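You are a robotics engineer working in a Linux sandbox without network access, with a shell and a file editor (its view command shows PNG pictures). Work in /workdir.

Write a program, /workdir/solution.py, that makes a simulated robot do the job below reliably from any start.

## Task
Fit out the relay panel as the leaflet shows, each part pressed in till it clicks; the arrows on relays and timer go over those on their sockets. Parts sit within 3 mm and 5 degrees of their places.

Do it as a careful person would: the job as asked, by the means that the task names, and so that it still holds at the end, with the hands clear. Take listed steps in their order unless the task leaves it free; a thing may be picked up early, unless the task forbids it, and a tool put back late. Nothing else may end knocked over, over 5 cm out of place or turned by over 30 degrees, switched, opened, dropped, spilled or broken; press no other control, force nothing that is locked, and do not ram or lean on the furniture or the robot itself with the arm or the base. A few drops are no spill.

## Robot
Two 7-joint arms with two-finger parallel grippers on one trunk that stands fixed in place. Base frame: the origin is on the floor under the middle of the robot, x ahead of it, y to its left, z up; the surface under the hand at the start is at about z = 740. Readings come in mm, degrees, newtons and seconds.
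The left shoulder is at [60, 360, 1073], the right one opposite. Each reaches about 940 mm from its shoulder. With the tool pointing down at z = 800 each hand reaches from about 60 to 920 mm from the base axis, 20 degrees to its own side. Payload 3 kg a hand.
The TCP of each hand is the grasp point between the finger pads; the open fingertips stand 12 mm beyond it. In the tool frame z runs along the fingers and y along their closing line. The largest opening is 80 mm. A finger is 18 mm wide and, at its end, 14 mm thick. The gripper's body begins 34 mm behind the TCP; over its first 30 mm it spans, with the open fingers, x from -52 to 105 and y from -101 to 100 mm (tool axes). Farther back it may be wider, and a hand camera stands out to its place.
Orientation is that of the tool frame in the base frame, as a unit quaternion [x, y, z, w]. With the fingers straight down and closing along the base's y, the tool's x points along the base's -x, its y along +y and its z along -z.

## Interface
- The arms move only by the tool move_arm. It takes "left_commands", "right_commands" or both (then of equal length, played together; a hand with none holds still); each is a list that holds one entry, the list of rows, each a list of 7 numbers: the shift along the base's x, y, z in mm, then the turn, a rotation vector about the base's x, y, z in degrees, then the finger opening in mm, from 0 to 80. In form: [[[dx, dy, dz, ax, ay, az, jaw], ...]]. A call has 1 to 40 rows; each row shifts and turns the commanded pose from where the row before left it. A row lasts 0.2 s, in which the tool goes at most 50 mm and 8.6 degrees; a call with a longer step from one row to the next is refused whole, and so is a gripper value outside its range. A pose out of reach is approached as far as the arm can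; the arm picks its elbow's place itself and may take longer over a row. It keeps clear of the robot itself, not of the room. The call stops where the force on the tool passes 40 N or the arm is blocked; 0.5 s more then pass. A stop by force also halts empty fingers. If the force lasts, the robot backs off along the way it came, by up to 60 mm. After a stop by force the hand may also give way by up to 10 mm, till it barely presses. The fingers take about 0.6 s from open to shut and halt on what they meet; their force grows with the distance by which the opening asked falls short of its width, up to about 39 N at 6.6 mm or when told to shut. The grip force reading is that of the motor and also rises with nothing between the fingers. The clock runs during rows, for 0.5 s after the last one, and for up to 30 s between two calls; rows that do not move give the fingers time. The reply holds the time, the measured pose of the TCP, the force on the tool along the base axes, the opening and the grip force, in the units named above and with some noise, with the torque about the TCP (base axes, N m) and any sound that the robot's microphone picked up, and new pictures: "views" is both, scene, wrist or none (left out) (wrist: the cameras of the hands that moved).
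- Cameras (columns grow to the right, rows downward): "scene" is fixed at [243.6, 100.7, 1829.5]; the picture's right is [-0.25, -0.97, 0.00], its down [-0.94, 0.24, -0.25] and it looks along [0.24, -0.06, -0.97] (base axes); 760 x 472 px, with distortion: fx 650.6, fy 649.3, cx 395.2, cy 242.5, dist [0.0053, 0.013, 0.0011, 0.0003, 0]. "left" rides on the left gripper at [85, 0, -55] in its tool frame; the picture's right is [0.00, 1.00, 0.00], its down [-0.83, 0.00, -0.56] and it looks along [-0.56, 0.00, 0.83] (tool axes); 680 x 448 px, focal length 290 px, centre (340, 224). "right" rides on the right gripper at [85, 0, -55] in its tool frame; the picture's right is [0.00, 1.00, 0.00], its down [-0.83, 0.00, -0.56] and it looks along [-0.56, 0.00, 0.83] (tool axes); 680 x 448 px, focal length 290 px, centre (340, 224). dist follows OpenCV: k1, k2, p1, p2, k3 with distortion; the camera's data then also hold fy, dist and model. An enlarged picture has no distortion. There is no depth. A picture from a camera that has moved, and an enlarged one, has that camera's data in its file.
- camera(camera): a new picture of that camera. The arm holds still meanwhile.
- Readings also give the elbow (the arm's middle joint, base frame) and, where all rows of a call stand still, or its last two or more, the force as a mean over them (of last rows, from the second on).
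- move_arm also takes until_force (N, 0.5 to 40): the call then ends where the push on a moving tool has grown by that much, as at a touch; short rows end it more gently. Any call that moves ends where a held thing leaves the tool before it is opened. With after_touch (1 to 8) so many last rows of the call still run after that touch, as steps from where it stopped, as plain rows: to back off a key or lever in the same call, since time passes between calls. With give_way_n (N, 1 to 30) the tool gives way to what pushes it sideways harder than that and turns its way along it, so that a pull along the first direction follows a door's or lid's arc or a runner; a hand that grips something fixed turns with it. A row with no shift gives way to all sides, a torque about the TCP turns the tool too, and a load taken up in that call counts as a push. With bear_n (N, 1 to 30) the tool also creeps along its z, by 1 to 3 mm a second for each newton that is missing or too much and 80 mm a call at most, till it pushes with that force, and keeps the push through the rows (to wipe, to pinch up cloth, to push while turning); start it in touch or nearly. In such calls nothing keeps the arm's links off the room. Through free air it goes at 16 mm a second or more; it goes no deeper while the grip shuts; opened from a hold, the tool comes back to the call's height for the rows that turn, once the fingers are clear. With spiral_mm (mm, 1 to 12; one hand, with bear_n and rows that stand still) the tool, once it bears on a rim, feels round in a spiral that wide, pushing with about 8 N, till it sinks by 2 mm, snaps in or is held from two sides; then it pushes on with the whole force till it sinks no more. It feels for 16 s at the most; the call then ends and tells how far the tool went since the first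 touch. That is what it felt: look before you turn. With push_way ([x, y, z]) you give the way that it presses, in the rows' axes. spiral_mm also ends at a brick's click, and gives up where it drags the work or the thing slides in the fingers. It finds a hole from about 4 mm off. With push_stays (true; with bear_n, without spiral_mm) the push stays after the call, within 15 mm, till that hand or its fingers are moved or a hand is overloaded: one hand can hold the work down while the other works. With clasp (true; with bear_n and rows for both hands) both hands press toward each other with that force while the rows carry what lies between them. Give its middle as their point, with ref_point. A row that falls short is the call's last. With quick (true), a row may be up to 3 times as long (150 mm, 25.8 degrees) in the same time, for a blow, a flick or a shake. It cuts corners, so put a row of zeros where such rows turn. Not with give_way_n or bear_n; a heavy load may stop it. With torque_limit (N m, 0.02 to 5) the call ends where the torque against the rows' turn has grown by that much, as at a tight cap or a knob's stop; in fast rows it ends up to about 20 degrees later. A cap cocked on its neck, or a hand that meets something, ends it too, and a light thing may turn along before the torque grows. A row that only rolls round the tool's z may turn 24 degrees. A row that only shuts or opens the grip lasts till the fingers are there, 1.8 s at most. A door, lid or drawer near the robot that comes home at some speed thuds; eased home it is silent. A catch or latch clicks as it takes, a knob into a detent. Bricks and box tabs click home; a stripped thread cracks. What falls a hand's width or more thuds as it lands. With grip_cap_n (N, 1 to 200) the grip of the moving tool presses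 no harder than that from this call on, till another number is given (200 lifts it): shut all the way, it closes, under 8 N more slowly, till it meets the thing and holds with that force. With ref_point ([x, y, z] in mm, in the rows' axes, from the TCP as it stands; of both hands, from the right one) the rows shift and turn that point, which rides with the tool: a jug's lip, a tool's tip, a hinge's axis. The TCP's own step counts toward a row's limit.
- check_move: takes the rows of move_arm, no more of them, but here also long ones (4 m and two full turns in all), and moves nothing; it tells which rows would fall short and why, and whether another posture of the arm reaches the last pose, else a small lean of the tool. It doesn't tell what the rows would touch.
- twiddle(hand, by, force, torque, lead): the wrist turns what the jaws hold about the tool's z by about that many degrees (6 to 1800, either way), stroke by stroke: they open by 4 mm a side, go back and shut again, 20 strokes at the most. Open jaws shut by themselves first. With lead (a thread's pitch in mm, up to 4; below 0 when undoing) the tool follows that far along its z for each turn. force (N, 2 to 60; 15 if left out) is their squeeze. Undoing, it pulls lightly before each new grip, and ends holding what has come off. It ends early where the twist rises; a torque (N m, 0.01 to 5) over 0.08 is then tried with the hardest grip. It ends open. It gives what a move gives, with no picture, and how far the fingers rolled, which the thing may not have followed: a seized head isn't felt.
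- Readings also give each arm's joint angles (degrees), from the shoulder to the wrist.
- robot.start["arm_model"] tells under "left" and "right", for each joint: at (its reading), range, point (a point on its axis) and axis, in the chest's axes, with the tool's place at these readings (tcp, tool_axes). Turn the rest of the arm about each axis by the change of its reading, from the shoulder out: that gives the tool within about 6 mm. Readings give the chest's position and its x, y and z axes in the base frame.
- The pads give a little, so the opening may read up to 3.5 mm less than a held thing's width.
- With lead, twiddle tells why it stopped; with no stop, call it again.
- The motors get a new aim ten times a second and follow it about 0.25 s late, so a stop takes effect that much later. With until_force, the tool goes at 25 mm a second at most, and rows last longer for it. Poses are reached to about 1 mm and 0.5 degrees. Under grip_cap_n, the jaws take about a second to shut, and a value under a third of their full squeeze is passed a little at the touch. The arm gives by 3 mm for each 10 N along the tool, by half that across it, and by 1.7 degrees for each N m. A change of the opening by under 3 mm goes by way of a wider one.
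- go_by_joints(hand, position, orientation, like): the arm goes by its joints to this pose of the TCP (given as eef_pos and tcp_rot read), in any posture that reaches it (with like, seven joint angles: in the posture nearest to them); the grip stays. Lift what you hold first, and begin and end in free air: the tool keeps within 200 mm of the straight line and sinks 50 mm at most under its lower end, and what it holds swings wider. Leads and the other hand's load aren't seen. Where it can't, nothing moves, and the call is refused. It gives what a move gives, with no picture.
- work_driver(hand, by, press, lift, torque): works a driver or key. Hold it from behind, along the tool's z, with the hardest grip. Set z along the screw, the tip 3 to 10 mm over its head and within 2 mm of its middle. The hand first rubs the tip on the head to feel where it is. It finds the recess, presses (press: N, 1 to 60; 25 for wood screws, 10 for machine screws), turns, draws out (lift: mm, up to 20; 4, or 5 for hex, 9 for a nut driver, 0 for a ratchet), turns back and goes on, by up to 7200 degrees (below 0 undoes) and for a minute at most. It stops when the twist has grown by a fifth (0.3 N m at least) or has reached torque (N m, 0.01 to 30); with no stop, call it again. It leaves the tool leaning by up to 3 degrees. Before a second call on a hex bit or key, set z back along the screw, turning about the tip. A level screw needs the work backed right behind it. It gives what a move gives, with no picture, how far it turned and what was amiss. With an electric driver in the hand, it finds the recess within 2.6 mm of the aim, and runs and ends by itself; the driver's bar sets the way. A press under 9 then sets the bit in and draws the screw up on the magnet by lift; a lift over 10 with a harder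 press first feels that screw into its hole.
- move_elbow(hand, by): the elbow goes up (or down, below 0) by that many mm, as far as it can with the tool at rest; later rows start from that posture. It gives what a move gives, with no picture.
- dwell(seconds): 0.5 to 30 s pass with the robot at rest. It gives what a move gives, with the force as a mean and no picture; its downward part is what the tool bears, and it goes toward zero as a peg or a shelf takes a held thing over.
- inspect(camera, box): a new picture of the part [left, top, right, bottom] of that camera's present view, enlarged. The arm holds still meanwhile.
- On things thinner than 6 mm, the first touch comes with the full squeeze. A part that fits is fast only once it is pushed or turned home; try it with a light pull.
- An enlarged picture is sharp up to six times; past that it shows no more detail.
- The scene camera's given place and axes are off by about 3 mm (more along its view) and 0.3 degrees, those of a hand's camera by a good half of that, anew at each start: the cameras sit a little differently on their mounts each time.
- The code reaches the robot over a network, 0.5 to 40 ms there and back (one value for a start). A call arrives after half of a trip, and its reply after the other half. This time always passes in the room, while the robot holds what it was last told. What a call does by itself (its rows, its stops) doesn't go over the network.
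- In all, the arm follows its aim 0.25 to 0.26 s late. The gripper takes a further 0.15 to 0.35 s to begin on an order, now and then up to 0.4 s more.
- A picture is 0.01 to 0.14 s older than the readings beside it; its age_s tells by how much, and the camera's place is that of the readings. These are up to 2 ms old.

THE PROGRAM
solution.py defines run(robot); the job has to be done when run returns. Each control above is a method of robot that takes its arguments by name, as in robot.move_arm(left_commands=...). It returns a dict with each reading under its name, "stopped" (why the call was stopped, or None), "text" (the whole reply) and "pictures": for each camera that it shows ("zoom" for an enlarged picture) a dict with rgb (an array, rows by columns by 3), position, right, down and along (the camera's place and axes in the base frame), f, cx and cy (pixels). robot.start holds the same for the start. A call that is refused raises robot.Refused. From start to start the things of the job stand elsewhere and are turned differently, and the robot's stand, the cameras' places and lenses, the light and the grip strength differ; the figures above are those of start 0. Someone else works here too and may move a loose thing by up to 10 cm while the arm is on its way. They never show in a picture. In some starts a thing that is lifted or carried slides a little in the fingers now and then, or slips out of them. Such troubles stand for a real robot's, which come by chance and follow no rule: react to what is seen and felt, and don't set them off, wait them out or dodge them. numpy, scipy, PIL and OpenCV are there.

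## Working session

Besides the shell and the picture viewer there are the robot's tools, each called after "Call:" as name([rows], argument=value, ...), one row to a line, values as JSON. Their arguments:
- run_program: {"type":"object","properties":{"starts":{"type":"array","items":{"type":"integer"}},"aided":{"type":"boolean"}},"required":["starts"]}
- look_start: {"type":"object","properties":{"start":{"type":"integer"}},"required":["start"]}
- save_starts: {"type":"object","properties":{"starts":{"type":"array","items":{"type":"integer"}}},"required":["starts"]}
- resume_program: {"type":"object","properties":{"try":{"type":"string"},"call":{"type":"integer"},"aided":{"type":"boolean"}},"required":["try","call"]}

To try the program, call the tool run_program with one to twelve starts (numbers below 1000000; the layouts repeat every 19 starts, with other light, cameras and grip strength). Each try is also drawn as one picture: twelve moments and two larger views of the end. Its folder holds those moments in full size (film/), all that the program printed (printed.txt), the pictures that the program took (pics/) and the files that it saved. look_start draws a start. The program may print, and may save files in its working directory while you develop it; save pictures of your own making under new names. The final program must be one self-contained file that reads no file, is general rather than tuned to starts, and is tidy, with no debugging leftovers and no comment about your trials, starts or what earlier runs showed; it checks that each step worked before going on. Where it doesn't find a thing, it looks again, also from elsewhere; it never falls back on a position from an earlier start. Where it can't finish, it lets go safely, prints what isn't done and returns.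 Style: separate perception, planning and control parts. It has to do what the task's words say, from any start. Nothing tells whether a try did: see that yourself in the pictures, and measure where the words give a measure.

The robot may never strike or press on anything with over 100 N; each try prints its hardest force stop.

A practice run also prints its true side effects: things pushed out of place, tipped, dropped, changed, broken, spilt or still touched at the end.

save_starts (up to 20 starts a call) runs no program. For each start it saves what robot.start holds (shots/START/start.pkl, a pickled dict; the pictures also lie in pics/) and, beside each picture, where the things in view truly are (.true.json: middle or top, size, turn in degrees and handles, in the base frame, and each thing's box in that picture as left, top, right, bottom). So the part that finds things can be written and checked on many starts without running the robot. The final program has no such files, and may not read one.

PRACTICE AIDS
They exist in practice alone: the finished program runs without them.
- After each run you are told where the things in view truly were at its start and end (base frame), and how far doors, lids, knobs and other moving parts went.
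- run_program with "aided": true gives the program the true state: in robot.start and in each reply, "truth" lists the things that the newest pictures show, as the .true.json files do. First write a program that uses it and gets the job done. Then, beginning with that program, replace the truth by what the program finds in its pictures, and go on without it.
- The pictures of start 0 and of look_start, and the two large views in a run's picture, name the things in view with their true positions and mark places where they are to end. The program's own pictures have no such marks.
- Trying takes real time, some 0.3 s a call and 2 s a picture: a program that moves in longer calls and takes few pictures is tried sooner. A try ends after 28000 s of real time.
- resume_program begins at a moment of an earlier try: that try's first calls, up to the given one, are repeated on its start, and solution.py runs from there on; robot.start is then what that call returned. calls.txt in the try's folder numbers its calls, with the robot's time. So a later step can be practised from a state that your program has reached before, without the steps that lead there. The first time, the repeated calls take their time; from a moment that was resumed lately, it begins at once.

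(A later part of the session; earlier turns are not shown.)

```bash
cd /workdir; cat src/p3a_view.py src/p3b_search.py src/p3c_edges.py
```

```text
# ======================================================================================
# Perception: pictures
# ======================================================================================

HAND_CAMERA = np.array([[0.0, -0.8267, -0.5626, 85.0],
                        [1.0, 0.0, 0.0, 0.0],
                        [0.0, -0.5626, 0.8267, -55.0],
                        [0.0, 0.0, 0.0, 1.0]])

# Each hue as a stretch in the plane of log(red / green) and log(blue / green), less the mat's.
HUES = {MAT: [(0, 0), (0.08, 0.02)], GREY: [(0.24, 0.14), (0.33, 0.06)],
        WOOD: [(0.39, -0.08), (0.42, -0.13)], RED: [(0.75, 0.06), (1.6, 0.05)],
        ORANGE: [(0.76, -0.25), (1.05, -0.95)], AMBER: [(0.5, -0.32), (0.75, -1.6)],
        BLUE: [(0.1, 0.42), (-0.4, 0.75)], GREEN: [(-0.2, -0.3), (-1.1, -0.6)]}
HUE_STEP, HUE_CELLS = 0.02, 200


def hue_chart():
    """The nearest hue for each cell of that plane."""
    steps = (np.arange(HUE_CELLS) - HUE_CELLS // 2 + 0.5) * HUE_STEP
    cells, distances = grid(steps, steps), []
    for start, end in np.array(list(HUES.values())):
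        along = np.clip((cells - start) @ (end - start) / np.sum((end - start) ** 2), 0, 1)
        distances.append(np.linalg.norm(cells - start - along[:, None] * (end - start), axis=1))
    return np.array(list(HUES), np.uint8)[np.argmin(distances, axis=0)].reshape(HUE_CELLS, HUE_CELLS)


HUE_CHART = hue_chart()


def mat_tone(pictures):
    """The colour of the table's green mat in one camera's pictures, as logarithms."""
    tones = np.log(np.concatenate([p["rgb"][::5, ::5].reshape(-1, 3) for p in pictures]) + 4.0)
    red, green, blue = tones.T
    greenish = tones[(green - red > 0.14) & (green - blue > 0.0) & (green > 3.7)]
    if len(greenish) < 0.02 * len(tones):
        raise Trouble("the table is not in view")
    return np.median(greenish - greenish[:, 1:2], axis=0) + np.median(greenish[:, 1])


def colour_labels(rgb, tone):
    red, green, blue = cv2.split(np.log(cv2.GaussianBlur(rgb, (0, 0), 0.7) + 4) - tone.astype(np.float32))
    rows, columns = (np.clip((channel - green) / HUE_STEP + HUE_CELLS // 2, 0, HUE_CELLS - 1).astype(int)
                     for channel in (red, blue))
    labels = HUE_CHART[rows, columns]
    light = np.maximum(green, np.maximum(red - 0.3, blue - 0.12))
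    labels[(labels == GREY) & (light > 0.0)] = WHITE
    labels[(labels == WOOD) & (light < -0.25)] = BROWN
    dull = (labels == GREY) | (labels == BROWN) | (labels == MAT)
    labels[dull & (light < np.where(labels == GREY, -0.8, -1.1)) | (light < -1.7)] = DARK
    return labels


def sample(image, u, v):
    """Values of an image between its pixels; u and v are arrays of two dimensions."""
    return cv2.remap(image, u.astype(np.float32), v.astype(np.float32), cv2.INTER_LINEAR,
                     borderMode=cv2.BORDER_REPLICATE)


def screened(points, eye, things):
    """Which points lie behind one of the things."""
    result = np.zeros(len(points), bool)
    for thing in things:
        back = inverse(thing.pose)
        result |= hidden(thing.kind.bulk, carry(back, points), carry(back, eye))
    return result


class View:
    """A hand camera's picture, with where the camera and the fingers were."""

    def __init__(self, picture, opening, tone, mount=np.eye(4)):
        rgb = np.asarray(picture["rgb"], np.float32)
        self.size = np.array(rgb.shape[1::-1])
        self.focal = float(picture["f"])
        self.centre = np.array([picture["cx"], picture["cy"]]) - 0.5
        axes = np.array([picture["right"], picture["down"], picture["along"]]).T
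        self.nominal = shift(*picture["position"])
        self.nominal[:3, :3] = Rotation.from_matrix(axes).as_matrix()
        self.pose = self.nominal @ mount
        self.tool = self.nominal @ inverse(HAND_CAMERA)
        self.fingers = finger_blocks(opening)
        self.shades = np.log(cv2.GaussianBlur(rgb, (0, 0), 1.0) + 25)
        self.labels = colour_labels(rgb, tone)
        for solid in self.fingers:
            self.labels[self.silhouette(solid, self.tool, 2.0)] = UNKNOWN
        self.labels[[0, -1]] = self.labels[:, [0, -1]] = UNKNOWN

    @property
    def eye(self):
        return self.pose[:3, 3]

    def project(self, points):
        """Pixels and depths of points of the base frame."""
        local = (points - self.eye) @ self.pose[:3, :3]
        depth = np.maximum(local[..., 2], 1.0)
        return self.centre + self.focal * local[..., :2] / depth[..., None], depth

    def on_table(self, pixels):
        """Where the rays through pixels meet the table's plane."""
        rays = np.c_[(pixels - self.centre) / self.focal, np.ones(len(pixels))] @ self.pose[:3, :3].T
        return self.eye + rays * ((TABLE - self.eye[2]) / np.minimum(rays[:, 2], -1e-3))[:, None]

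    def contains(self, pixels, border=0.0):
        return np.all((pixels >= border) & (pixels <= self.size - 1 - border), axis=-1)

    def look_up(self, image, pixels):
        columns, rows = (np.clip(pixels[..., k] + 0.5, 0, self.size[k] - 1).astype(np.int32) for k in (0, 1))
        return image[rows, columns]

    def silhouette(self, solid, pose, margin):
        """The rows and columns of the pixels that a solid covers, with a margin in mm."""
        pixels, depth = self.project(carry(pose, solid.corners))
        rim = margin * self.focal / max(np.median(depth), 60.0)
        low, high = (np.clip(edge, 0, self.size).astype(int)
                     for edge in (pixels.min(axis=0) - rim, pixels.max(axis=0) + rim + 1))
        canvas = np.zeros((high - low)[::-1], np.uint8)
        if canvas.size:
            hull = cv2.convexHull(np.clip(np.rint(pixels - low), -3e4, 3e4).astype(np.int32))
            cv2.fillConvexPoly(canvas, hull, 1)
            cv2.polylines(canvas, [hull], True, 1, max(1, round(2 * rim)))
        rows, columns = np.nonzero(canvas)
        return rows + low[1], columns + low[0]

    def blocked(self, points, things):
        """Which points lie behind a finger or one of the things."""
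        back = inverse(self.tool)
        return hidden(self.fingers, carry(back, points), carry(back, self.eye)) | screened(points, self.eye, things)
# ======================================================================================
# Perception: rough poses from colours
# ======================================================================================

class Plan:
    """A grid over the table's plane."""

    LOW, HIGH = np.array([150.0, -810.0]), np.array([1200.0, 810.0])

    def __init__(self, cell):
        self.cell = cell
        self.shape = tuple(np.ceil((self.HIGH - self.LOW) / cell).astype(int))

    def index(self, points):
        return tuple(np.clip((points[..., k] - self.LOW[k]) / self.cell + 0.5, 0, self.shape[k] - 1).astype(np.int32)
                     for k in (0, 1))

    def place(self, index):
        return self.LOW + self.cell * np.asarray(index)

    def filled(self, outline):
        canvas = np.zeros(self.shape, np.uint8)
        return cv2.fillConvexPoly(canvas, np.stack(self.index(outline)[::-1], 1), 1)

    def spread(self, view, image, height):
        """An image of a view as it falls on the level plane at this height."""
        corner = np.r_[self.LOW, height] - view.eye
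        to_camera = view.pose[:3, :3].T @ np.c_[self.cell * Y, self.cell * X, corner]
        lens = np.array([[view.focal, 0, view.centre[0]], [0, view.focal, view.centre[1]], [0, 0, 1]])
        return cv2.warpPerspective(image, lens @ to_camera, self.shape[::-1], flags=cv2.WARP_INVERSE_MAP)


SURVEY_PLAN = Plan(3.0)


def table_outline(views):
    """The convex outline of the green mat."""
    green, other = (sum(SURVEY_PLAN.spread(view, test(view.labels).astype(np.float32), TABLE) for view in views)
                    for test in (lambda labels: labels == MAT, lambda labels: labels > MAT))
    mat = cv2.morphologyEx((green > 0.5 * other + 0.5).astype(np.uint8), cv2.MORPH_OPEN, np.ones((5, 5)))
    count, patches, stats, _ = cv2.connectedComponentsWithStats(mat)
    if count < 2:
        raise Trouble("the table is not in view")
    areas = stats[1:, cv2.CC_STAT_AREA]
    cells = np.argwhere(np.isin(patches, 1 + np.flatnonzero(areas > 0.1 * areas.max())))
    return SURVEY_PLAN.place(cv2.convexHull(cells.astype(np.int32))[:, 0])


class Evidence:
    """What some views say of one kind of thing, once the known things are explained away."""

    def __init__(self, kind, views, known, table=None):
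        self.kind, self.views, self.known = kind, views, list(known)
        self.table = np.ones(SURVEY_PLAN.shape, np.uint8) if table is None else SURVEY_PLAN.filled(table)
        self.chance = np.random.default_rng(len(views))
        self.labels = [view.labels.copy() for view in views]
        for view, labels in zip(views, self.labels):
            pixels = grid(*(np.arange(2, size, 4) for size in view.size[::-1]))[:, ::-1]
            beyond = 1 - self.table[SURVEY_PLAN.index(view.on_table(pixels))].reshape(-1, (view.size[0] + 1) // 4)
            beyond = cv2.dilate(cv2.resize(beyond, tuple(view.size)), np.ones((5, 5)))
            labels[beyond > 0] = UNKNOWN
        for thing in known:
            self.explain(thing)

    def explain(self, thing):
        for solid in thing.kind.bulk:
            if not thing.kind.flat:
                covered = np.array(LABELS) > WOOD
                covered[[RED, BLUE, GREEN]] = thing.kind.liked[[RED, BLUE, GREEN]]
            else:
                covered = ((TIMBER if solid.colour is None else solid.colour) > 0) & self.kind.liked
            if covered.any():
                for view, labels in zip(self.views, self.labels):
                    where = view.silhouette(solid, thing.pose, 2.0)
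                    labels[where] = np.where(covered[labels[where]], UNKNOWN, labels[where])

    def seed(self, tried):
        """The place, apart from those tried, where the kind's colour gathers most; None if none."""
        heights = np.array([8.0, 20.0, 32.0, 46.0, 62.0] if self.kind.holds else [12.0])
        blur = 3.0 if self.kind is FUSE else min(0.3 * self.kind.radius, 50.0)
        key = np.maximum(self.kind.key / self.kind.key.max(), -0.3 * (self.kind is not FUSE))
        images = [np.dstack([key[labels], labels != UNKNOWN]).astype(np.float32) for labels in self.labels]
        layers = []
        for height in heights:
            total = sum(SURVEY_PLAN.spread(view, image, TABLE + height) for view, image in zip(self.views, images))
            layers.append(cv2.GaussianBlur(total[..., 0] / (total[..., 1] + 1), (0, 0), blur / SURVEY_PLAN.cell))
        strength = np.max(layers, axis=0) * self.table
        for place in tried:
            cv2.circle(strength, np.array(SURVEY_PLAN.index(place))[::-1], int((15 + 2 * blur) / SURVEY_PLAN.cell), 0, -1)
        if strength.max() < 0.04:
            return None
        peak = np.unravel_index(np.argmax(strength), strength.shape)
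        return np.r_[SURVEY_PLAN.place(peak), TABLE + heights[np.argmax([layer[peak] for layer in layers])]]

    def weigh(self, poses):
        """For each pose, the area that agrees with it less the area that does not, and the area seen."""
        coat, poses = self.kind.coat, np.asarray(poses)
        rotations, origins = poses[:, :3, :3], poses[:, :3, 3]
        patch, lever = np.arange(len(coat.points)), np.sum(coat.normals * coat.points, axis=1)
        agreed, seen = np.zeros(len(poses)), np.zeros(len(poses))
        for view, labels in zip(self.views, self.labels):
            middle, distance = view.project(origins.mean(axis=0))
            if not view.contains(middle, -view.focal * self.kind.radius / distance):
                continue
            eyes = np.einsum("nji,nj->ni", rotations, view.eye - origins).astype(np.float32)
            axes = (view.pose[:3, :3].T @ rotations).astype(np.float32)
            x, y, depth = np.moveaxis(axes @ coat.points.T - axes @ eyes[:, :, None], 1, 0)
            depth = np.maximum(depth, 20)
            found = view.look_up(labels, np.stack([x, y], -1) * (view.focal / depth)[..., None] + view.centre)
            area = np.maximum(eyes @ coat.normals.T - lever, 0) * (found != UNKNOWN) / (x * x + y * y + depth * depth) ** 1.5
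            area *= np.sum((origins.mean(axis=0) - view.eye) ** 2)
            agreed += np.sum(area * coat.colours[patch, found], axis=1)
            seen += area @ coat.colours.max(axis=1)
        return agreed, seen

    def shows(self, pose):
        """Whether the views would show enough of the thing at this pose to judge by."""
        return self.weigh([pose])[1][0] > 0.6 * self.kind.radius ** 2

    def agreement(self, pose):
        """From -1 to 1: how well the colours bear a pose out; near 0 where little of it shows."""
        agreed, seen = self.weigh([pose])
        return agreed[0] / (seen[0] + 0.1 * self.kind.radius ** 2)

    def climb(self, poses, spread, rounds=12, tries=12):
        """The best pose reached from any of these by random steps that shrink."""
        poses = np.array(poses)
        for size in np.geomspace(1.0, 0.12, rounds):
            shape = len(poses), tries, 6
            steps = size * np.array(spread) * self.chance.normal(size=shape) * (self.chance.random(shape) < 0.6)
            steps[:, 0] = 0
            trials = np.repeat(poses[:, None], tries, axis=1)
            turns = Rotation.from_rotvec(steps[..., 3:].reshape(-1, 3), degrees=True).as_matrix()
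            trials[..., :3, :3] = turns.reshape(-1, tries, 3, 3) @ trials[..., :3, :3]
            trials[..., :3, 3] += steps[..., :3]
            merits = self.weigh(trials.reshape(-1, 4, 4))[0].reshape(-1, tries)
            order = np.argsort(-merits.max(axis=1))[:max(3, int(0.75 * len(poses)))]
            poses = trials[order, merits[order].argmax(axis=1)]
        return poses[0]

    def search(self, seed, rest):
        """The pose near a seed that the colours favour for a thing that rests in this way."""
        kind = self.kind
        stride, rise = 0.2 * kind.radius, 4.0 * bool(kind.holds)
        floors = [TABLE, TABLE + 10, TABLE + 25] if kind.holds else [TABLE]
        starts = [shift(*seed[:2], floor + kind.height_at_rest(rest)) @ turn(Z, yaw) @ rest
                  for floor in floors for yaw in kind.yaws]
        middle = self.climb(starts[::5], [stride, stride, rise, 0, 0, 20], 6)[:3, 3]
        starts = np.array([placed(start, middle) for start in starts[:len(kind.yaws)]])
        starts = starts[np.argsort(-self.weigh(starts)[0])[:12]]
        return self.climb(starts, [stride / 2, stride / 2, rise, 0, 0, 8])
# ======================================================================================
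# Perception: fine poses from edges
# ======================================================================================

class EdgeMatch:
    """The edges that a view shows near those of a shape at a given pose."""

    CANDIDATES = 4

    def __init__(self, view, shape, pose, reach, others=()):
        self.view = view
        index = np.flatnonzero(shape.seen_from(carry(inverse(pose), view.eye)))
        points = carry(pose, shape.points[index])
        usable = view.contains(view.project(points)[0], 4) & ~view.blocked(points, others)
        self.index, points = index[usable], points[usable]
        self.points = shape.points[self.index]
        self.pixels, depth = view.project(points)
        self.scale = view.focal / depth
        tangents = view.project(points + shape.tangents[self.index] @ pose[:3, :3].T)[0] - self.pixels
        self.across = unit(tangents) @ [[0, 1], [-1, 0]]
        self.weights = shape.weights[self.index] * np.linalg.norm(tangents, axis=1) / self.scale
        self.offsets = self.strengths = np.zeros((len(points), self.CANDIDATES))
        if len(points):
            self.search(int(np.ceil(reach * np.median(self.scale))) + 3, shape.edge[self.index])

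    def search(self, half, edge):
        """Keeps the strongest steps of colour on a line across each sample."""
        line = self.pixels[:, None] + np.arange(-half, half + 1)[:, None] * self.across[:, None]
        profile = sample(self.view.shades, line[..., 0], line[..., 1])
        slope = profile[:, 2:] - profile[:, :-2]
        same_edge = (edge[1:] == edge[:-1])[:, None, None]
        previous = np.r_[slope[:1], np.where(same_edge, slope[:-1], slope[1:])]
        following = np.r_[np.where(same_edge, slope[1:], slope[:-1]), slope[-1:]]
        step = np.linalg.norm(0.5 * slope + 0.25 * (previous + following), axis=2)
        before, middle, after = step[:, :-2], step[:, 1:-1], step[:, 2:]
        peaks = np.where((middle > before) & (middle >= after), middle, 0)
        places = np.arange(2 - half, half - 1) + 0.5 * (after - before) / np.maximum(
            2 * middle - before - after, 1e-6) * (peaks > 0)
        best = np.argsort(-peaks, axis=1)[:, :self.CANDIDATES]
        peaks = np.take_along_axis(peaks, best, 1)
        self.offsets = np.take_along_axis(places, best, 1)
        self.strengths = peaks ** 2 / (peaks ** 2 + 0.1 ** 2)

    def displacement(self, pose):
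        """How far, in pixels, the samples lie across their edges with the shape at this pose."""
        return np.sum((self.view.project(carry(pose, self.points))[0] - self.pixels) * self.across, 1)

    def pull(self, displacement, width):
        """The shift in mm that the picture asks of each sample, and how well it is supported."""
        misses = self.offsets - displacement[:, None]
        spread = np.maximum(width * self.scale, 0.8)[:, None]
        affinity = self.strengths * np.exp(-0.5 * (misses / spread) ** 2)
        total = affinity.sum(axis=1)
        return (affinity * misses).sum(axis=1) / (total + 1e-9) / self.scale, total / (total + 0.25)


def align(matches, arrange, stiffness, widths, slack=None):
    """Finds the parameters for which the edges agree; arrange(parameters) gives the shape's pose.

    Each parameter is drawn toward slack (zero if left out) with its stiffness.
    """
    count = len(stiffness)
    slack = np.zeros(count) if slack is None else slack
    columns = []
    for nudge in 0.05 * np.eye(count):
        pose = arrange(nudge)
        columns.append([match.displacement(pose) / 0.05 for match in matches])
    jacobians = [np.stack(column, 1) for column in zip(*columns)]
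    parameters = np.zeros(count)
    for width in np.repeat(widths, 3):
        normal, right = np.diag(stiffness), stiffness * (slack - parameters)
        for match, jacobian in zip(matches, jacobians):
            wanted, support = match.pull(jacobian @ parameters, width)
            metric = jacobian / match.scale[:, None]
            weighted = metric * (support * match.weights)[:, None]
            normal, right = normal + weighted.T @ metric, right + weighted.T @ wanted
        parameters = parameters + np.linalg.solve(normal, right)
    return parameters


def edge_support(matches, pose, width=0.4):
    """The share of the shape's visible edges that the pictures confirm."""
    found = sum(np.sum(m.pull(m.displacement(pose), width)[1] * m.weights) for m in matches)
    return found / (0.8 * sum(m.weights.sum() for m in matches) + 1.0)


FREE = np.eye(6)
ON_TABLE, UP_OR_DOWN = FREE[[0, 1, 5]], FREE[[2]]


def fit_edges(views, shape, pose, reach=3.0, freedom=FREE, others=(), stiffness=0.02):
    """Refines a pose along the given steps (rows of freedom). Gives it and its edge support."""
    start = pose
    while True:
        matches = [EdgeMatch(view, shape, pose, 1.5 * reach, others) for view in views]
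        widths = np.maximum(reach * np.array([0.6, 0.42, 0.3]), 0.25)
        slack = np.linalg.pinv(freedom.T) @ step_between(pose, start)
        change = align(matches, lambda p, pose=pose: stepped(pose, p @ freedom),
                       np.full(len(freedom), stiffness), widths, slack)
        pose = stepped(pose, change @ freedom)
        if reach < 1.0:
            return pose, edge_support(matches, pose)
        reach *= 0.5


def fit_mount(views, shape, pose, others=()):
    """Finds how the camera sits on its mount from views of a shape that lies on the table."""
    mount = np.eye(4)
    for reach in (5.0, 3.0, 1.5, 0.8):
        def arrange(parameters, mount=mount, pose=pose):
            for view in views:
                view.pose = view.nominal @ stepped(mount, parameters[:6])
            return stepped(pose, parameters[6:] @ ON_TABLE)

        matches = [EdgeMatch(view, shape, arrange(np.zeros(9)), 1.5 * reach, others) for view in views]
        slack = np.r_[step_between(mount, np.eye(4)), np.zeros(3)]
        change = align(matches, arrange, np.array([0.3] * 3 + [30.0] * 3 + [0.01] * 3),
                       np.maximum(reach * np.array([0.6, 0.42, 0.3]), 0.25), slack)
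        mount, pose = stepped(mount, change[:6]), arrange(change)
    return mount, pose, edge_support(matches, pose)
```

```bash
cd /workdir; cat src/p3d_find.py src/p3e_world.py src/p4a_reach.py src/p4b_room.py
```

```text
# ======================================================================================
# Perception: finding things
# ======================================================================================

@dataclass
class Sighting:
    thing: Thing
    colours: float  # agreement of the colours
    edges: float  # support by the edges

    @property
    def convincing(self):
        """Good enough for a thing that was searched for."""
        return self.colours > 0.15 and self.edges > 0.4 and self.colours + self.edges > 0.85

    @property
    def borne_out(self):
        """Good enough for a thing that was expected there."""
        return self.convincing or (self.edges > 0.65 and self.colours > -0.2)


def tidied(kind, pose):
    """The pose with a slight lean taken out, and a round fuse rolled so that its z is up."""
    if kind is FUSE and abs(pose[2, 0]) < 0.95:
        pose = pose @ turn(X, heading([pose[2, 2], -pose[2, 1]]))
    return levelled(pose) if gap_between(pose, levelled(pose))[1] < 2.5 else pose


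def plausibility(thing, known):
    """A bonus for a part that rests on something, and a smaller one if it is the right way up."""
    points = carry(thing.pose, thing.kind.skin)
    ground = np.max([np.full(len(points), TABLE)] + [t.top_at(points) for t in known if t.kind.flat], axis=0)
    gaps = points[:, 2] - ground
    afloat, sunk = gaps.min(), -np.percentile(gaps, 3)
    return 0.06 * thing.pose[2, 2] - 0.04 * np.clip(max(afloat, sunk) - 2.5, 0, 6)


def refine(evidence, pose, reach=3.0, freedom=None):
    """Fits the edges of the evidence's kind near a pose."""
    kind = evidence.kind
    if freedom is None:
        freedom = FREE if kind.holds else ON_TABLE
    views = [view for view in evidence.views
             if view.contains(view.project(pose[:3, 3])[0], 0 if kind.holds else -150)]
    screens = [thing for thing in evidence.known if not thing.kind.flat or thing.kind is PANEL and kind.holds]
    pose, support = fit_edges(views, kind.shape, pose, reach, freedom, screens)
    return Sighting(Thing(kind, tidied(kind, pose)), evidence.agreement(pose), support)


def examine(evidence, seed, restarts=0):
    """The best fit near a seed, among all the ways that the thing may lie."""
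    def favoured(poses, within):
        values = [evidence.agreement(pose) for pose in poses]
        return [pose for pose, value in zip(poses, values) if value >= max(values) - within]

    def merit(sighting):
        return sighting.colours + 1.5 * sighting.edges + plausibility(sighting.thing, evidence.known)

    kind = evidence.kind
    level = [evidence.search(seed, rest) for rest in kind.rests]
    if not kind.holds:
        return max((refine(evidence, pose, 6.0) for pose in favoured([level[0] @ t for t in kind.lookalikes], 0.3)),
                   key=lambda sighting: sighting.colours + sighting.edges)
    leaning = [evidence.climb([pose] * 4, [3, 3, 3, 10, 10, 6]) for pose in favoured(level, 0.25)]
    best = max((refine(evidence, pose, 4.0) for pose in level[:1] + favoured(level + leaning, 0.15)), key=merit)
    variants = [evidence.climb([best.thing.pose @ t], [2, 2, 2, 2, 2, 2], 6) for t in kind.lookalikes[1:]]
    best = max([best] + [refine(evidence, pose, 4.0) for pose in favoured([best.thing.pose] + variants, 0.3)], key=merit)
    for lookalike in itertools.islice(itertools.cycle(kind.lookalikes[:4]), restarts):
        if best.edges > 0.82:
            break
        start = stepped(best.thing.pose @ lookalike, evidence.chance.normal(size=6) * [3, 3, 4, 2, 2, 2])
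        best = max(best, refine(evidence, start, 6.0), key=merit)
    return best


def find(kinds, count, views, known, table):
    """Up to count further things that the views show; the kinds are alternatives of one colour."""
    evidences = [Evidence(kind, views, known, table) for kind in kinds]
    found, tried = [], []
    while len(found) < count and len(tried) < count + 3:
        seed = evidences[0].seed(tried)
        if seed is None:
            break
        tried.append(seed)
        sighting = max((examine(evidence, seed) for evidence in evidences), key=lambda s: s.edges)
        if sighting.convincing:
            found.append(sighting)
            for evidence in evidences:
                evidence.explain(sighting.thing)
    return found
# ======================================================================================
# Perception: what is believed to lie where
# ======================================================================================

SCENERY = [([LEAFLET], 1), ([PANEL], 1), (BOARDS, 2)]
INVENTORY = SCENERY + [([COVER], 1), ([TIMER], 1), ([RELAY], 3), ([GREEN_PLUG], 1), ([ORANGE_PLUG], 1),
                       ([FUSE], 3)]


class World:
    """The things on the table, and which of them sit in their slots."""

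    def __init__(self):
        self.table, self.things, self.seated = None, [], {}

    @property
    def panel(self):
        return next(thing for thing in self.things if thing.kind is PANEL)

    def apart_from(self, *some):
        return [thing for thing in self.things if thing not in some]

    def loose(self):
        return [thing for thing in self.apart_from(*self.seated.values()) if thing.kind.holds]

    def lacking(self, kinds):
        """How many things of these kinds are yet to be found."""
        count = sum(number for alike, number in INVENTORY if alike[0] in kinds)
        return count - sum(thing.kind in kinds for thing in self.things)

    def complete(self):
        return not any(self.lacking(kinds) for kinds, _ in INVENTORY)

    def evidence(self, thing, views):
        return Evidence(thing.kind, views, self.apart_from(thing), self.table)

    def set_pose(self, thing, pose):
        if thing.kind is PANEL:
            for part in self.seated.values():
                part.pose = pose @ inverse(thing.pose) @ part.pose
        thing.pose = pose

    def update(self, views, inventory=INVENTORY):
        """Fits the known things anew, forgets the parts that are gone and looks for what is lacking."""
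        for kinds, _ in inventory:
            gone = []
            for thing in self.apart_from(*self.seated.values()):
                if thing.kind in kinds and (evidence := self.evidence(thing, views)).shows(thing.pose):
                    sighting = refine(evidence, thing.pose)
                    if sighting.convincing:
                        self.set_pose(thing, sighting.thing.pose)
                    else:
                        gone.append(thing)
            wanted = self.lacking(kinds) + len(gone)
            for sighting in find(kinds, wanted, views, self.apart_from(*gone), self.table) if wanted else []:
                same = [thing for thing in gone if thing.kind is sighting.thing.kind]
                if same:
                    self.set_pose(same[0], sighting.thing.pose)
                    gone.remove(same[0])
                elif self.lacking(kinds):
                    self.things.append(sighting.thing)
            self.things = self.apart_from(*(thing for thing in gone if thing.kind.holds))

    def refit_panel(self, views, *in_front):
        """Fits the panel anew from close by; tells whether it is there."""
        panel = self.panel
        pose, support = fit_edges(views, PANEL.shape, panel.pose, 3.0, ON_TABLE,
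                                  [thing for thing in self.things if not thing.kind.flat] + list(in_front))
        if support > 0.5:
            self.set_pose(panel, pose)
        return support > 0.5

    def refit_boards(self, views, place):
        """Fits the boards near a place anew from close views of it."""
        for board in self.things:
            if board.kind in BOARDS and np.linalg.norm(board.position - place) < 170:
                screens = [thing for thing in self.things if not thing.kind.flat]
                pose, support = fit_edges(views, board.kind.shape, board.pose, 3.0, ON_TABLE, screens, 0.3)
                if support > 0.55:
                    board.pose = pose

    def seat_for(self, pose, slot):
        """Of the poses in which a part is home in this slot, the one turned most like the given one."""
        seats = [self.panel.pose @ slot.seat @ symmetry for symmetry in slot.kind.symmetries]
        return min(seats, key=lambda seat: gap_between(seat, pose)[1])

    def in_slot(self, pose, slot, height=2.0):
        """Whether a part at this pose is in the slot, and no higher over its seat than this."""
        step = step_between(self.seat_for(pose, slot), pose)
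        return np.linalg.norm(step[:2]) < 2.5 and abs(step[2]) < height and np.linalg.norm(step[3:]) < 4

    def seat(self, part, slot):
        part.pose, self.seated[slot] = self.seat_for(part.pose, slot), part

    def disturbed(self, views, place):
        """Whether the views show that a loose part near this place is no longer where it was."""
        near = [part for part in self.loose() if np.linalg.norm(part.position - place) < 160]
        evidences = [self.evidence(part, views) for part in near]
        return any(evidence.shows(part.pose) and evidence.agreement(part.pose) < 0.0
                   for part, evidence in zip(near, evidences))


def fit_in_hand(views, kind, pose):
    """Finds how a part sits between the pads, where it can slide and swing about their line."""
    def attempt(slip, reach, ways=4):
        start = stepped(pose, slip @ freedom)
        fitted, support = fit_edges(views, kind.shape, start, reach, freedom[:ways])
        return Sighting(Thing(kind, fitted), evidence.agreement(fitted), support)

    def merit(sighting):
        return sighting.colours + 1.5 * sighting.edges

    axes = views[0].tool[:3, :3].T
    freedom = np.block([[axes, np.zeros((3, 3))], [np.zeros(3), axes[1]]])
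    evidence = Evidence(kind, views, [])
    best = max((attempt(np.zeros(4), reach) for reach in (2.0, 4.0)), key=merit)
    for size in (1, 2, 3):
        if best.edges < 0.72:
            slips = size * np.array([3.5, 0, 3.5, 9]) * evidence.chance.normal(size=(12, 4))
            best = max([best] + [attempt(slip, 5.0) for slip in slips], key=merit)
    unswung = attempt(np.r_[axes @ (best.thing.position - pose[:3, 3]), 0], 2.0, 3)
    slight = gap_between(best.thing.pose, pose)[1] < 3.5 and unswung.edges > best.edges - 0.05
    return unswung if slight else best
# ======================================================================================
# Planning: what an arm can reach
# ======================================================================================

DOWN = turn(Y, 180)
UPPER_ARM, FOREARM, FOREARM_CRANK = 326.6, 392.8, 12.1
WRIST_OFFSET, WRIST_TO_TCP = 88.0, 207.0
SPAN_RANGE = (222.0, 708.0)
ROLL_RANGE = (-180.0, 105.0)  # beyond it the elbow swings out
ROW_SHIFT, ROW_TURN = 46.0, 8.2
STAGE_ROWS, STAGE_LEAN = 7, 18.0


def tool_pose(position, yaw=0.0, tilt=0.0):
    """Fingers down; at yaw 0 the camera is on the robot's side, and tilt raises it."""
    return shift(*position) @ turn(Z, yaw) @ turn(Y, tilt) @ DOWN


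def raised(pose, height):
    return shift(z=height) @ pose


@dataclass
class Posture:
    wrist: np.ndarray  # its centre
    span: np.ndarray  # from the shoulder to there
    forearm: np.ndarray  # its direction
    hinge: np.ndarray  # the axis about which the wrist bends
    bend: np.ndarray
    roll: np.ndarray


class Reach:
    """Closed-form model of one arm with its elbow up. It takes one tool pose or many."""

    def __init__(self, side, chest):
        self.sign = 1 if side == "right" else -1
        self.shoulder = np.add(chest, [60, -360 * self.sign, 0])
        self.wall = -np.inf  # the y of the wall at the table's right end
        self.least_bend = 12 if side == "right" else -5  # a straight wrist swings the elbow out

    def posture(self, tool):
        along = tool[..., :3, 2]
        knuckle = tool[..., :3, 3] - WRIST_TO_TCP * along
        radial = unit((knuckle - self.shoulder) * [1, 1, 0])
        away = unit(np.cross(np.cross(radial, Z), along))
        forearm = radial - 0.7 * Z
        for _ in range(4):
            outward = forearm - along * dot(forearm, along)[..., None]
            outward = unit(outward + away * np.maximum(0.35 - dot(outward, away), 0)[..., None])
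            wrist = knuckle - WRIST_OFFSET * outward
            span = np.linalg.norm(wrist - self.shoulder, axis=-1)
            line = unit(wrist - self.shoulder)
            cosine = (span ** 2 + FOREARM ** 2 - UPPER_ARM ** 2) / (2 * span * FOREARM)
            dip = np.arccos(np.clip(cosine, -1, 1))[..., None] + np.radians(FOREARM_CRANK)
            forearm = line * np.cos(dip) + unit(line * line[..., 2:] - Z) * np.sin(dip)
        roll = self.sign * heading([-dot(outward, tool[..., :3, 0]), dot(outward, tool[..., :3, 1])])
        middle = np.mean(ROLL_RANGE)
        bend = heading([dot(forearm, along), dot(forearm, outward)])
        return Posture(wrist, span, forearm, np.cross(outward, along), bend, middle + wrap(roll - middle))

    def joints(self, tool, elbow):
        """The joint angles of that posture, given the elbow's."""
        arm = self.posture(tool)
        level = unit(np.cross(Z, arm.wrist - self.shoulder))
        twist = heading([arm.hinge @ level, arm.hinge @ np.cross(arm.forearm, level)])
        return [self.sign * heading(arm.wrist - self.shoulder), angle_between(arm.forearm, Z) - elbow, 0.0,
                elbow, self.sign * twist, arm.bend, arm.roll]

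    def margin(self, tool):
        """Room left to the nearest limit, roughly in mm or degrees; below 0 is out of reach."""
        arm = self.posture(tool)
        sideways = np.abs(heading((arm.wrist - self.shoulder).T))
        return np.min([arm.span - SPAN_RANGE[0], SPAN_RANGE[1] - arm.span,
                       arm.roll - ROLL_RANGE[0], ROLL_RANGE[1] - arm.roll,
                       2 * (arm.bend - self.least_bend), 150 - arm.bend, 2 * (70 - sideways),
                       arm.wrist[..., 2] - TABLE - 130, arm.wrist[..., 1] - self.wall - 130], axis=0)

    def ease(self, places):
        """The same for the distance alone, with the fingers straight down at each of some places."""
        tools = np.tile(DOWN, (len(places), 1, 1))
        tools[:, :3, 3] = places
        span = self.posture(tools).span
        return np.minimum(span - SPAN_RANGE[0], SPAN_RANGE[1] - span)

    def yaw_and_lean(self, tool):
        """The tool's yaw, unwound as the wrist's roll demands, and its lean as a rotation vector."""
        rotation = Rotation.from_matrix((tool @ DOWN)[:3, :3])
        _, _, z, w = rotation.as_quat()
        yaw = 2 * heading([w, z])
        lean = (Rotation.from_rotvec(-yaw * Z, degrees=True) * rotation).as_rotvec(degrees=True)
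        expected = heading(tool[:3, 3] - self.shoulder) - self.sign * self.posture(tool).roll
        return expected + wrap(yaw - expected), lean

    def course(self, start, end):
        """The straight way between two poses: the pose at any share of it, and its length in rows."""
        def at(share):
            return (shift(*(start[:3, 3] + share * travel)) @ turn(Z, yaw_a + share * (yaw_b - yaw_a))
                    @ turn(lean_a + share * (lean_b - lean_a)) @ DOWN)

        (yaw_a, lean_a), (yaw_b, lean_b) = self.yaw_and_lean(start), self.yaw_and_lean(end)
        travel = end[:3, 3] - start[:3, 3]
        swing = abs(yaw_b - yaw_a) + np.linalg.norm(lean_b - lean_a)
        return at, max(np.linalg.norm(travel) / ROW_SHIFT, swing / ROW_TURN)

    def line(self, start, end):
        """Poses a row apart, easing in and out, on the way from start (left out) to end."""
        at, rows = self.course(start, end)
        weights = np.r_[0.4, np.ones(int(np.ceil(rows))), 0.4, 0.1] if rows > 0.15 else np.ones(1)
        return [at(share) for share in np.cumsum(weights) / weights.sum()]

    def stages(self, start, end):
        """Stops on that way, so near together that the elbow cannot stray far between them."""
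        at, rows = self.course(start, end)
        axes = np.array([at(share)[:3, 2] for share in np.linspace(0, 1, 9)])
        count = int(max(rows / STAGE_ROWS, angle_between(axes[1:], axes[:-1]).sum() / STAGE_LEAN)) + 1
        return [at(share) for share in np.arange(1, count + 1) / count]

    def upright(self, tool):
        """The tool pose without its lean."""
        return tool_pose(tool[:3, 3], self.yaw_and_lean(tool)[0])

    def path(self, corners):
        """The rows through several poses."""
        return [pose for start, end in zip(corners, corners[1:]) for pose in self.line(start, end)]
# ======================================================================================
# Planning: free room, routes and places to look from
# ======================================================================================

def outside_points(solids, spacing):
    """Points on the edges and faces of some solids, without those buried among them."""
    points = np.concatenate([Shape(solids, 0.7 * spacing).points]
                            + [np.r_[solid.corners, solid.patches(spacing)[0]] for solid in solids])
    return points[~np.any([solid.holds(points, -0.5) for solid in solids], axis=0)]


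@functools.lru_cache(maxsize=None)
def finger_points(opening, closed=None):
    return outside_points(finger_blocks(opening, closed), 5.0)


BODY_POINTS = outside_points(GRIPPER_BODY, 15.0)
OPEN = 80.0
TRAVEL_LEVEL = TABLE + 72  # above any part that may have been moved into the way


class Terrain:
    """The heights of the things on the table and of what stands round it."""

    PLAN = Plan(1.5)

    def __init__(self, things, table):
        plan, self.table, self.grown = self.PLAN, table, {}
        self.heights = np.full(plan.shape, TABLE, np.float32)
        for thing in things:
            corners = carry(thing.pose, thing.kind.corners)
            rows, columns = (np.arange(k.min(), k.max() + 1) for k in plan.index(corners))
            cells = grid(rows, columns)
            where = tuple(cells.T)
            self.heights[where] = np.maximum(self.heights[where], thing.top_at(plan.place(cells)))
        (_, right), (far, left) = plan.index(table.min(axis=0) - 12), plan.index(table.max(axis=0) + 12)
        self.heights[:, left:] = TABLE + 120
        self.heights[:, :right] = self.heights[far:] = np.inf

    def room(self, poses, points, margin):
        """For each pose, how high the lowest of its points is over what lies within the margin."""
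        if margin not in self.grown:
            size = 2 * round(margin / self.PLAN.cell) + 1
            self.grown[margin] = cv2.dilate(self.heights, cv2.getStructuringElement(cv2.MORPH_ELLIPSE, (size, size)))
        poses, result = np.asarray(poses, np.float32).reshape(-1, 4, 4), [np.zeros(0)]
        points = points.T.astype(np.float32)
        for first in range(0, len(poses), 200):
            some = poses[first:first + 200]
            world = np.moveaxis(some[:, :3, :3] @ points + some[:, :3, 3:], 1, 2)
            result.append(np.min(world[..., 2] - self.grown[margin][self.PLAN.index(world)], axis=1))
        return np.concatenate(result)

    def level_ground(self):
        """Places on the table and its boards, the free level room round each and the way to the edge."""
        heights, kernel = self.heights[::2, ::2], np.ones((3, 3), np.uint8)
        plan = Plan(2 * self.PLAN.cell)
        level = (heights < TABLE + 12) & (cv2.erode(heights, kernel) > cv2.dilate(heights, kernel) - 1)
        free, inland = (plan.cell * cv2.distanceTransform(area, cv2.DIST_L2, 5)
                        for area in (level.astype(np.uint8), plan.filled(self.table)))
        cells = 3 * np.argwhere((level & (inland > 55))[::3, ::3])
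        where = tuple(cells.T)
        return np.c_[plan.place(cells), heights[where]], free[where], inland[where]


def route(reach, terrain, start, goal, opening, load=np.zeros((0, 3))):
    """Corners of a way up, across and down on which the hand and its load (points) stay clear."""
    points = np.r_[BODY_POINTS, finger_points(round(opening)), load]
    middle = tool_pose([520, 0.6 * reach.shoulder[1], 0], heading([460, -0.4 * reach.shoulder[1]]))
    upright = [reach.upright(start), reach.upright(goal)]
    halfway = [placed(pose, (start[:3, 3] + goal[:3, 3]) / 2) for pose in upright]
    for detour in ([], upright, halfway, [middle]):
        for level in np.arange(TRAVEL_LEVEL, 1140, 15):
            across = [raised(pose, max(level - carry(pose, points)[:, 2].min(), 0))
                      for pose in [start] + detour + [goal]]
            rows = np.array(across[:1] + reach.path(across))
            if (reach.margin(rows).min() > min(-9, reach.margin(start) - 9)
                    and terrain.room(rows, points, 18).min() > 18):
                corners = [start] + across + [goal]
                return [b for a, b in zip(corners, corners[1:]) if sum(gap_between(a, b)) > 0.01] or [goal]
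    raise Trouble("no free way for the hand")


# A wish for a view: the hand's yaw from the arm's line and its tilt, then how far the camera is
# behind, beside and above what it looks at.
CLOSE_VIEWS = [(0, 0, 90, 110, 200), (0, 0, 90, -110, 200), (0, 0, 40, 0, 200)]
WIDE_VIEWS = [(0, 15, 70, 130, 300), (0, 15, 70, -130, 300), (0, 25, -50, 0, 300), (0, 5, 190, 0, 300)]
MOUNT_VIEWS = [(-70, 0, 125, 0, 220), (0, 25, 15, 0, 210), (0, -12, 195, 0, 230), (80, 0, 105, 0, 190),
               (140, 0, 125, 0, 220)]


def viewpoints(reach, terrain, screens, target, wishes):
    """Tool poses, as near to the wishes as can be, from which the camera sees the target."""
    chance, chosen = np.random.default_rng(0), []
    changes = chance.normal(size=(240, 5)) * [35, 10, 70, 70, 40] * np.linspace(0, 1.5, 240)[:, None]
    changes[:, 4] = np.abs(changes[:, 4])
    bearing = heading(target - reach.shoulder)
    points = np.r_[BODY_POINTS, finger_points(OPEN)]
    for wish in wishes:
        for yaw, tilt, back, side, up in wish + changes:
            yaw = bearing + reach.sign * yaw
            eye = carry(shift(*target) @ turn(Z, yaw), [-back, side, up])
            tool = tool_pose([0, 0, 0], yaw, tilt)
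            tool = shift(*(eye - carry(tool, HAND_CAMERA[:3, 3]))) @ tool
            x, y, depth = carry(inverse(tool @ HAND_CAMERA), target)
            if (abs(x) < 0.65 * depth and -0.55 * depth < y < 0.12 * depth and reach.margin(tool) > 4
                    and all(np.linalg.norm(eye - carry(other, HAND_CAMERA[:3, 3])) > 50 for other in chosen)
                    and terrain.room(tool, points, 18)[0] > 22 and not screened(target[None], eye, screens)[0]):
                chosen.append(tool)
                break
    return chosen
```

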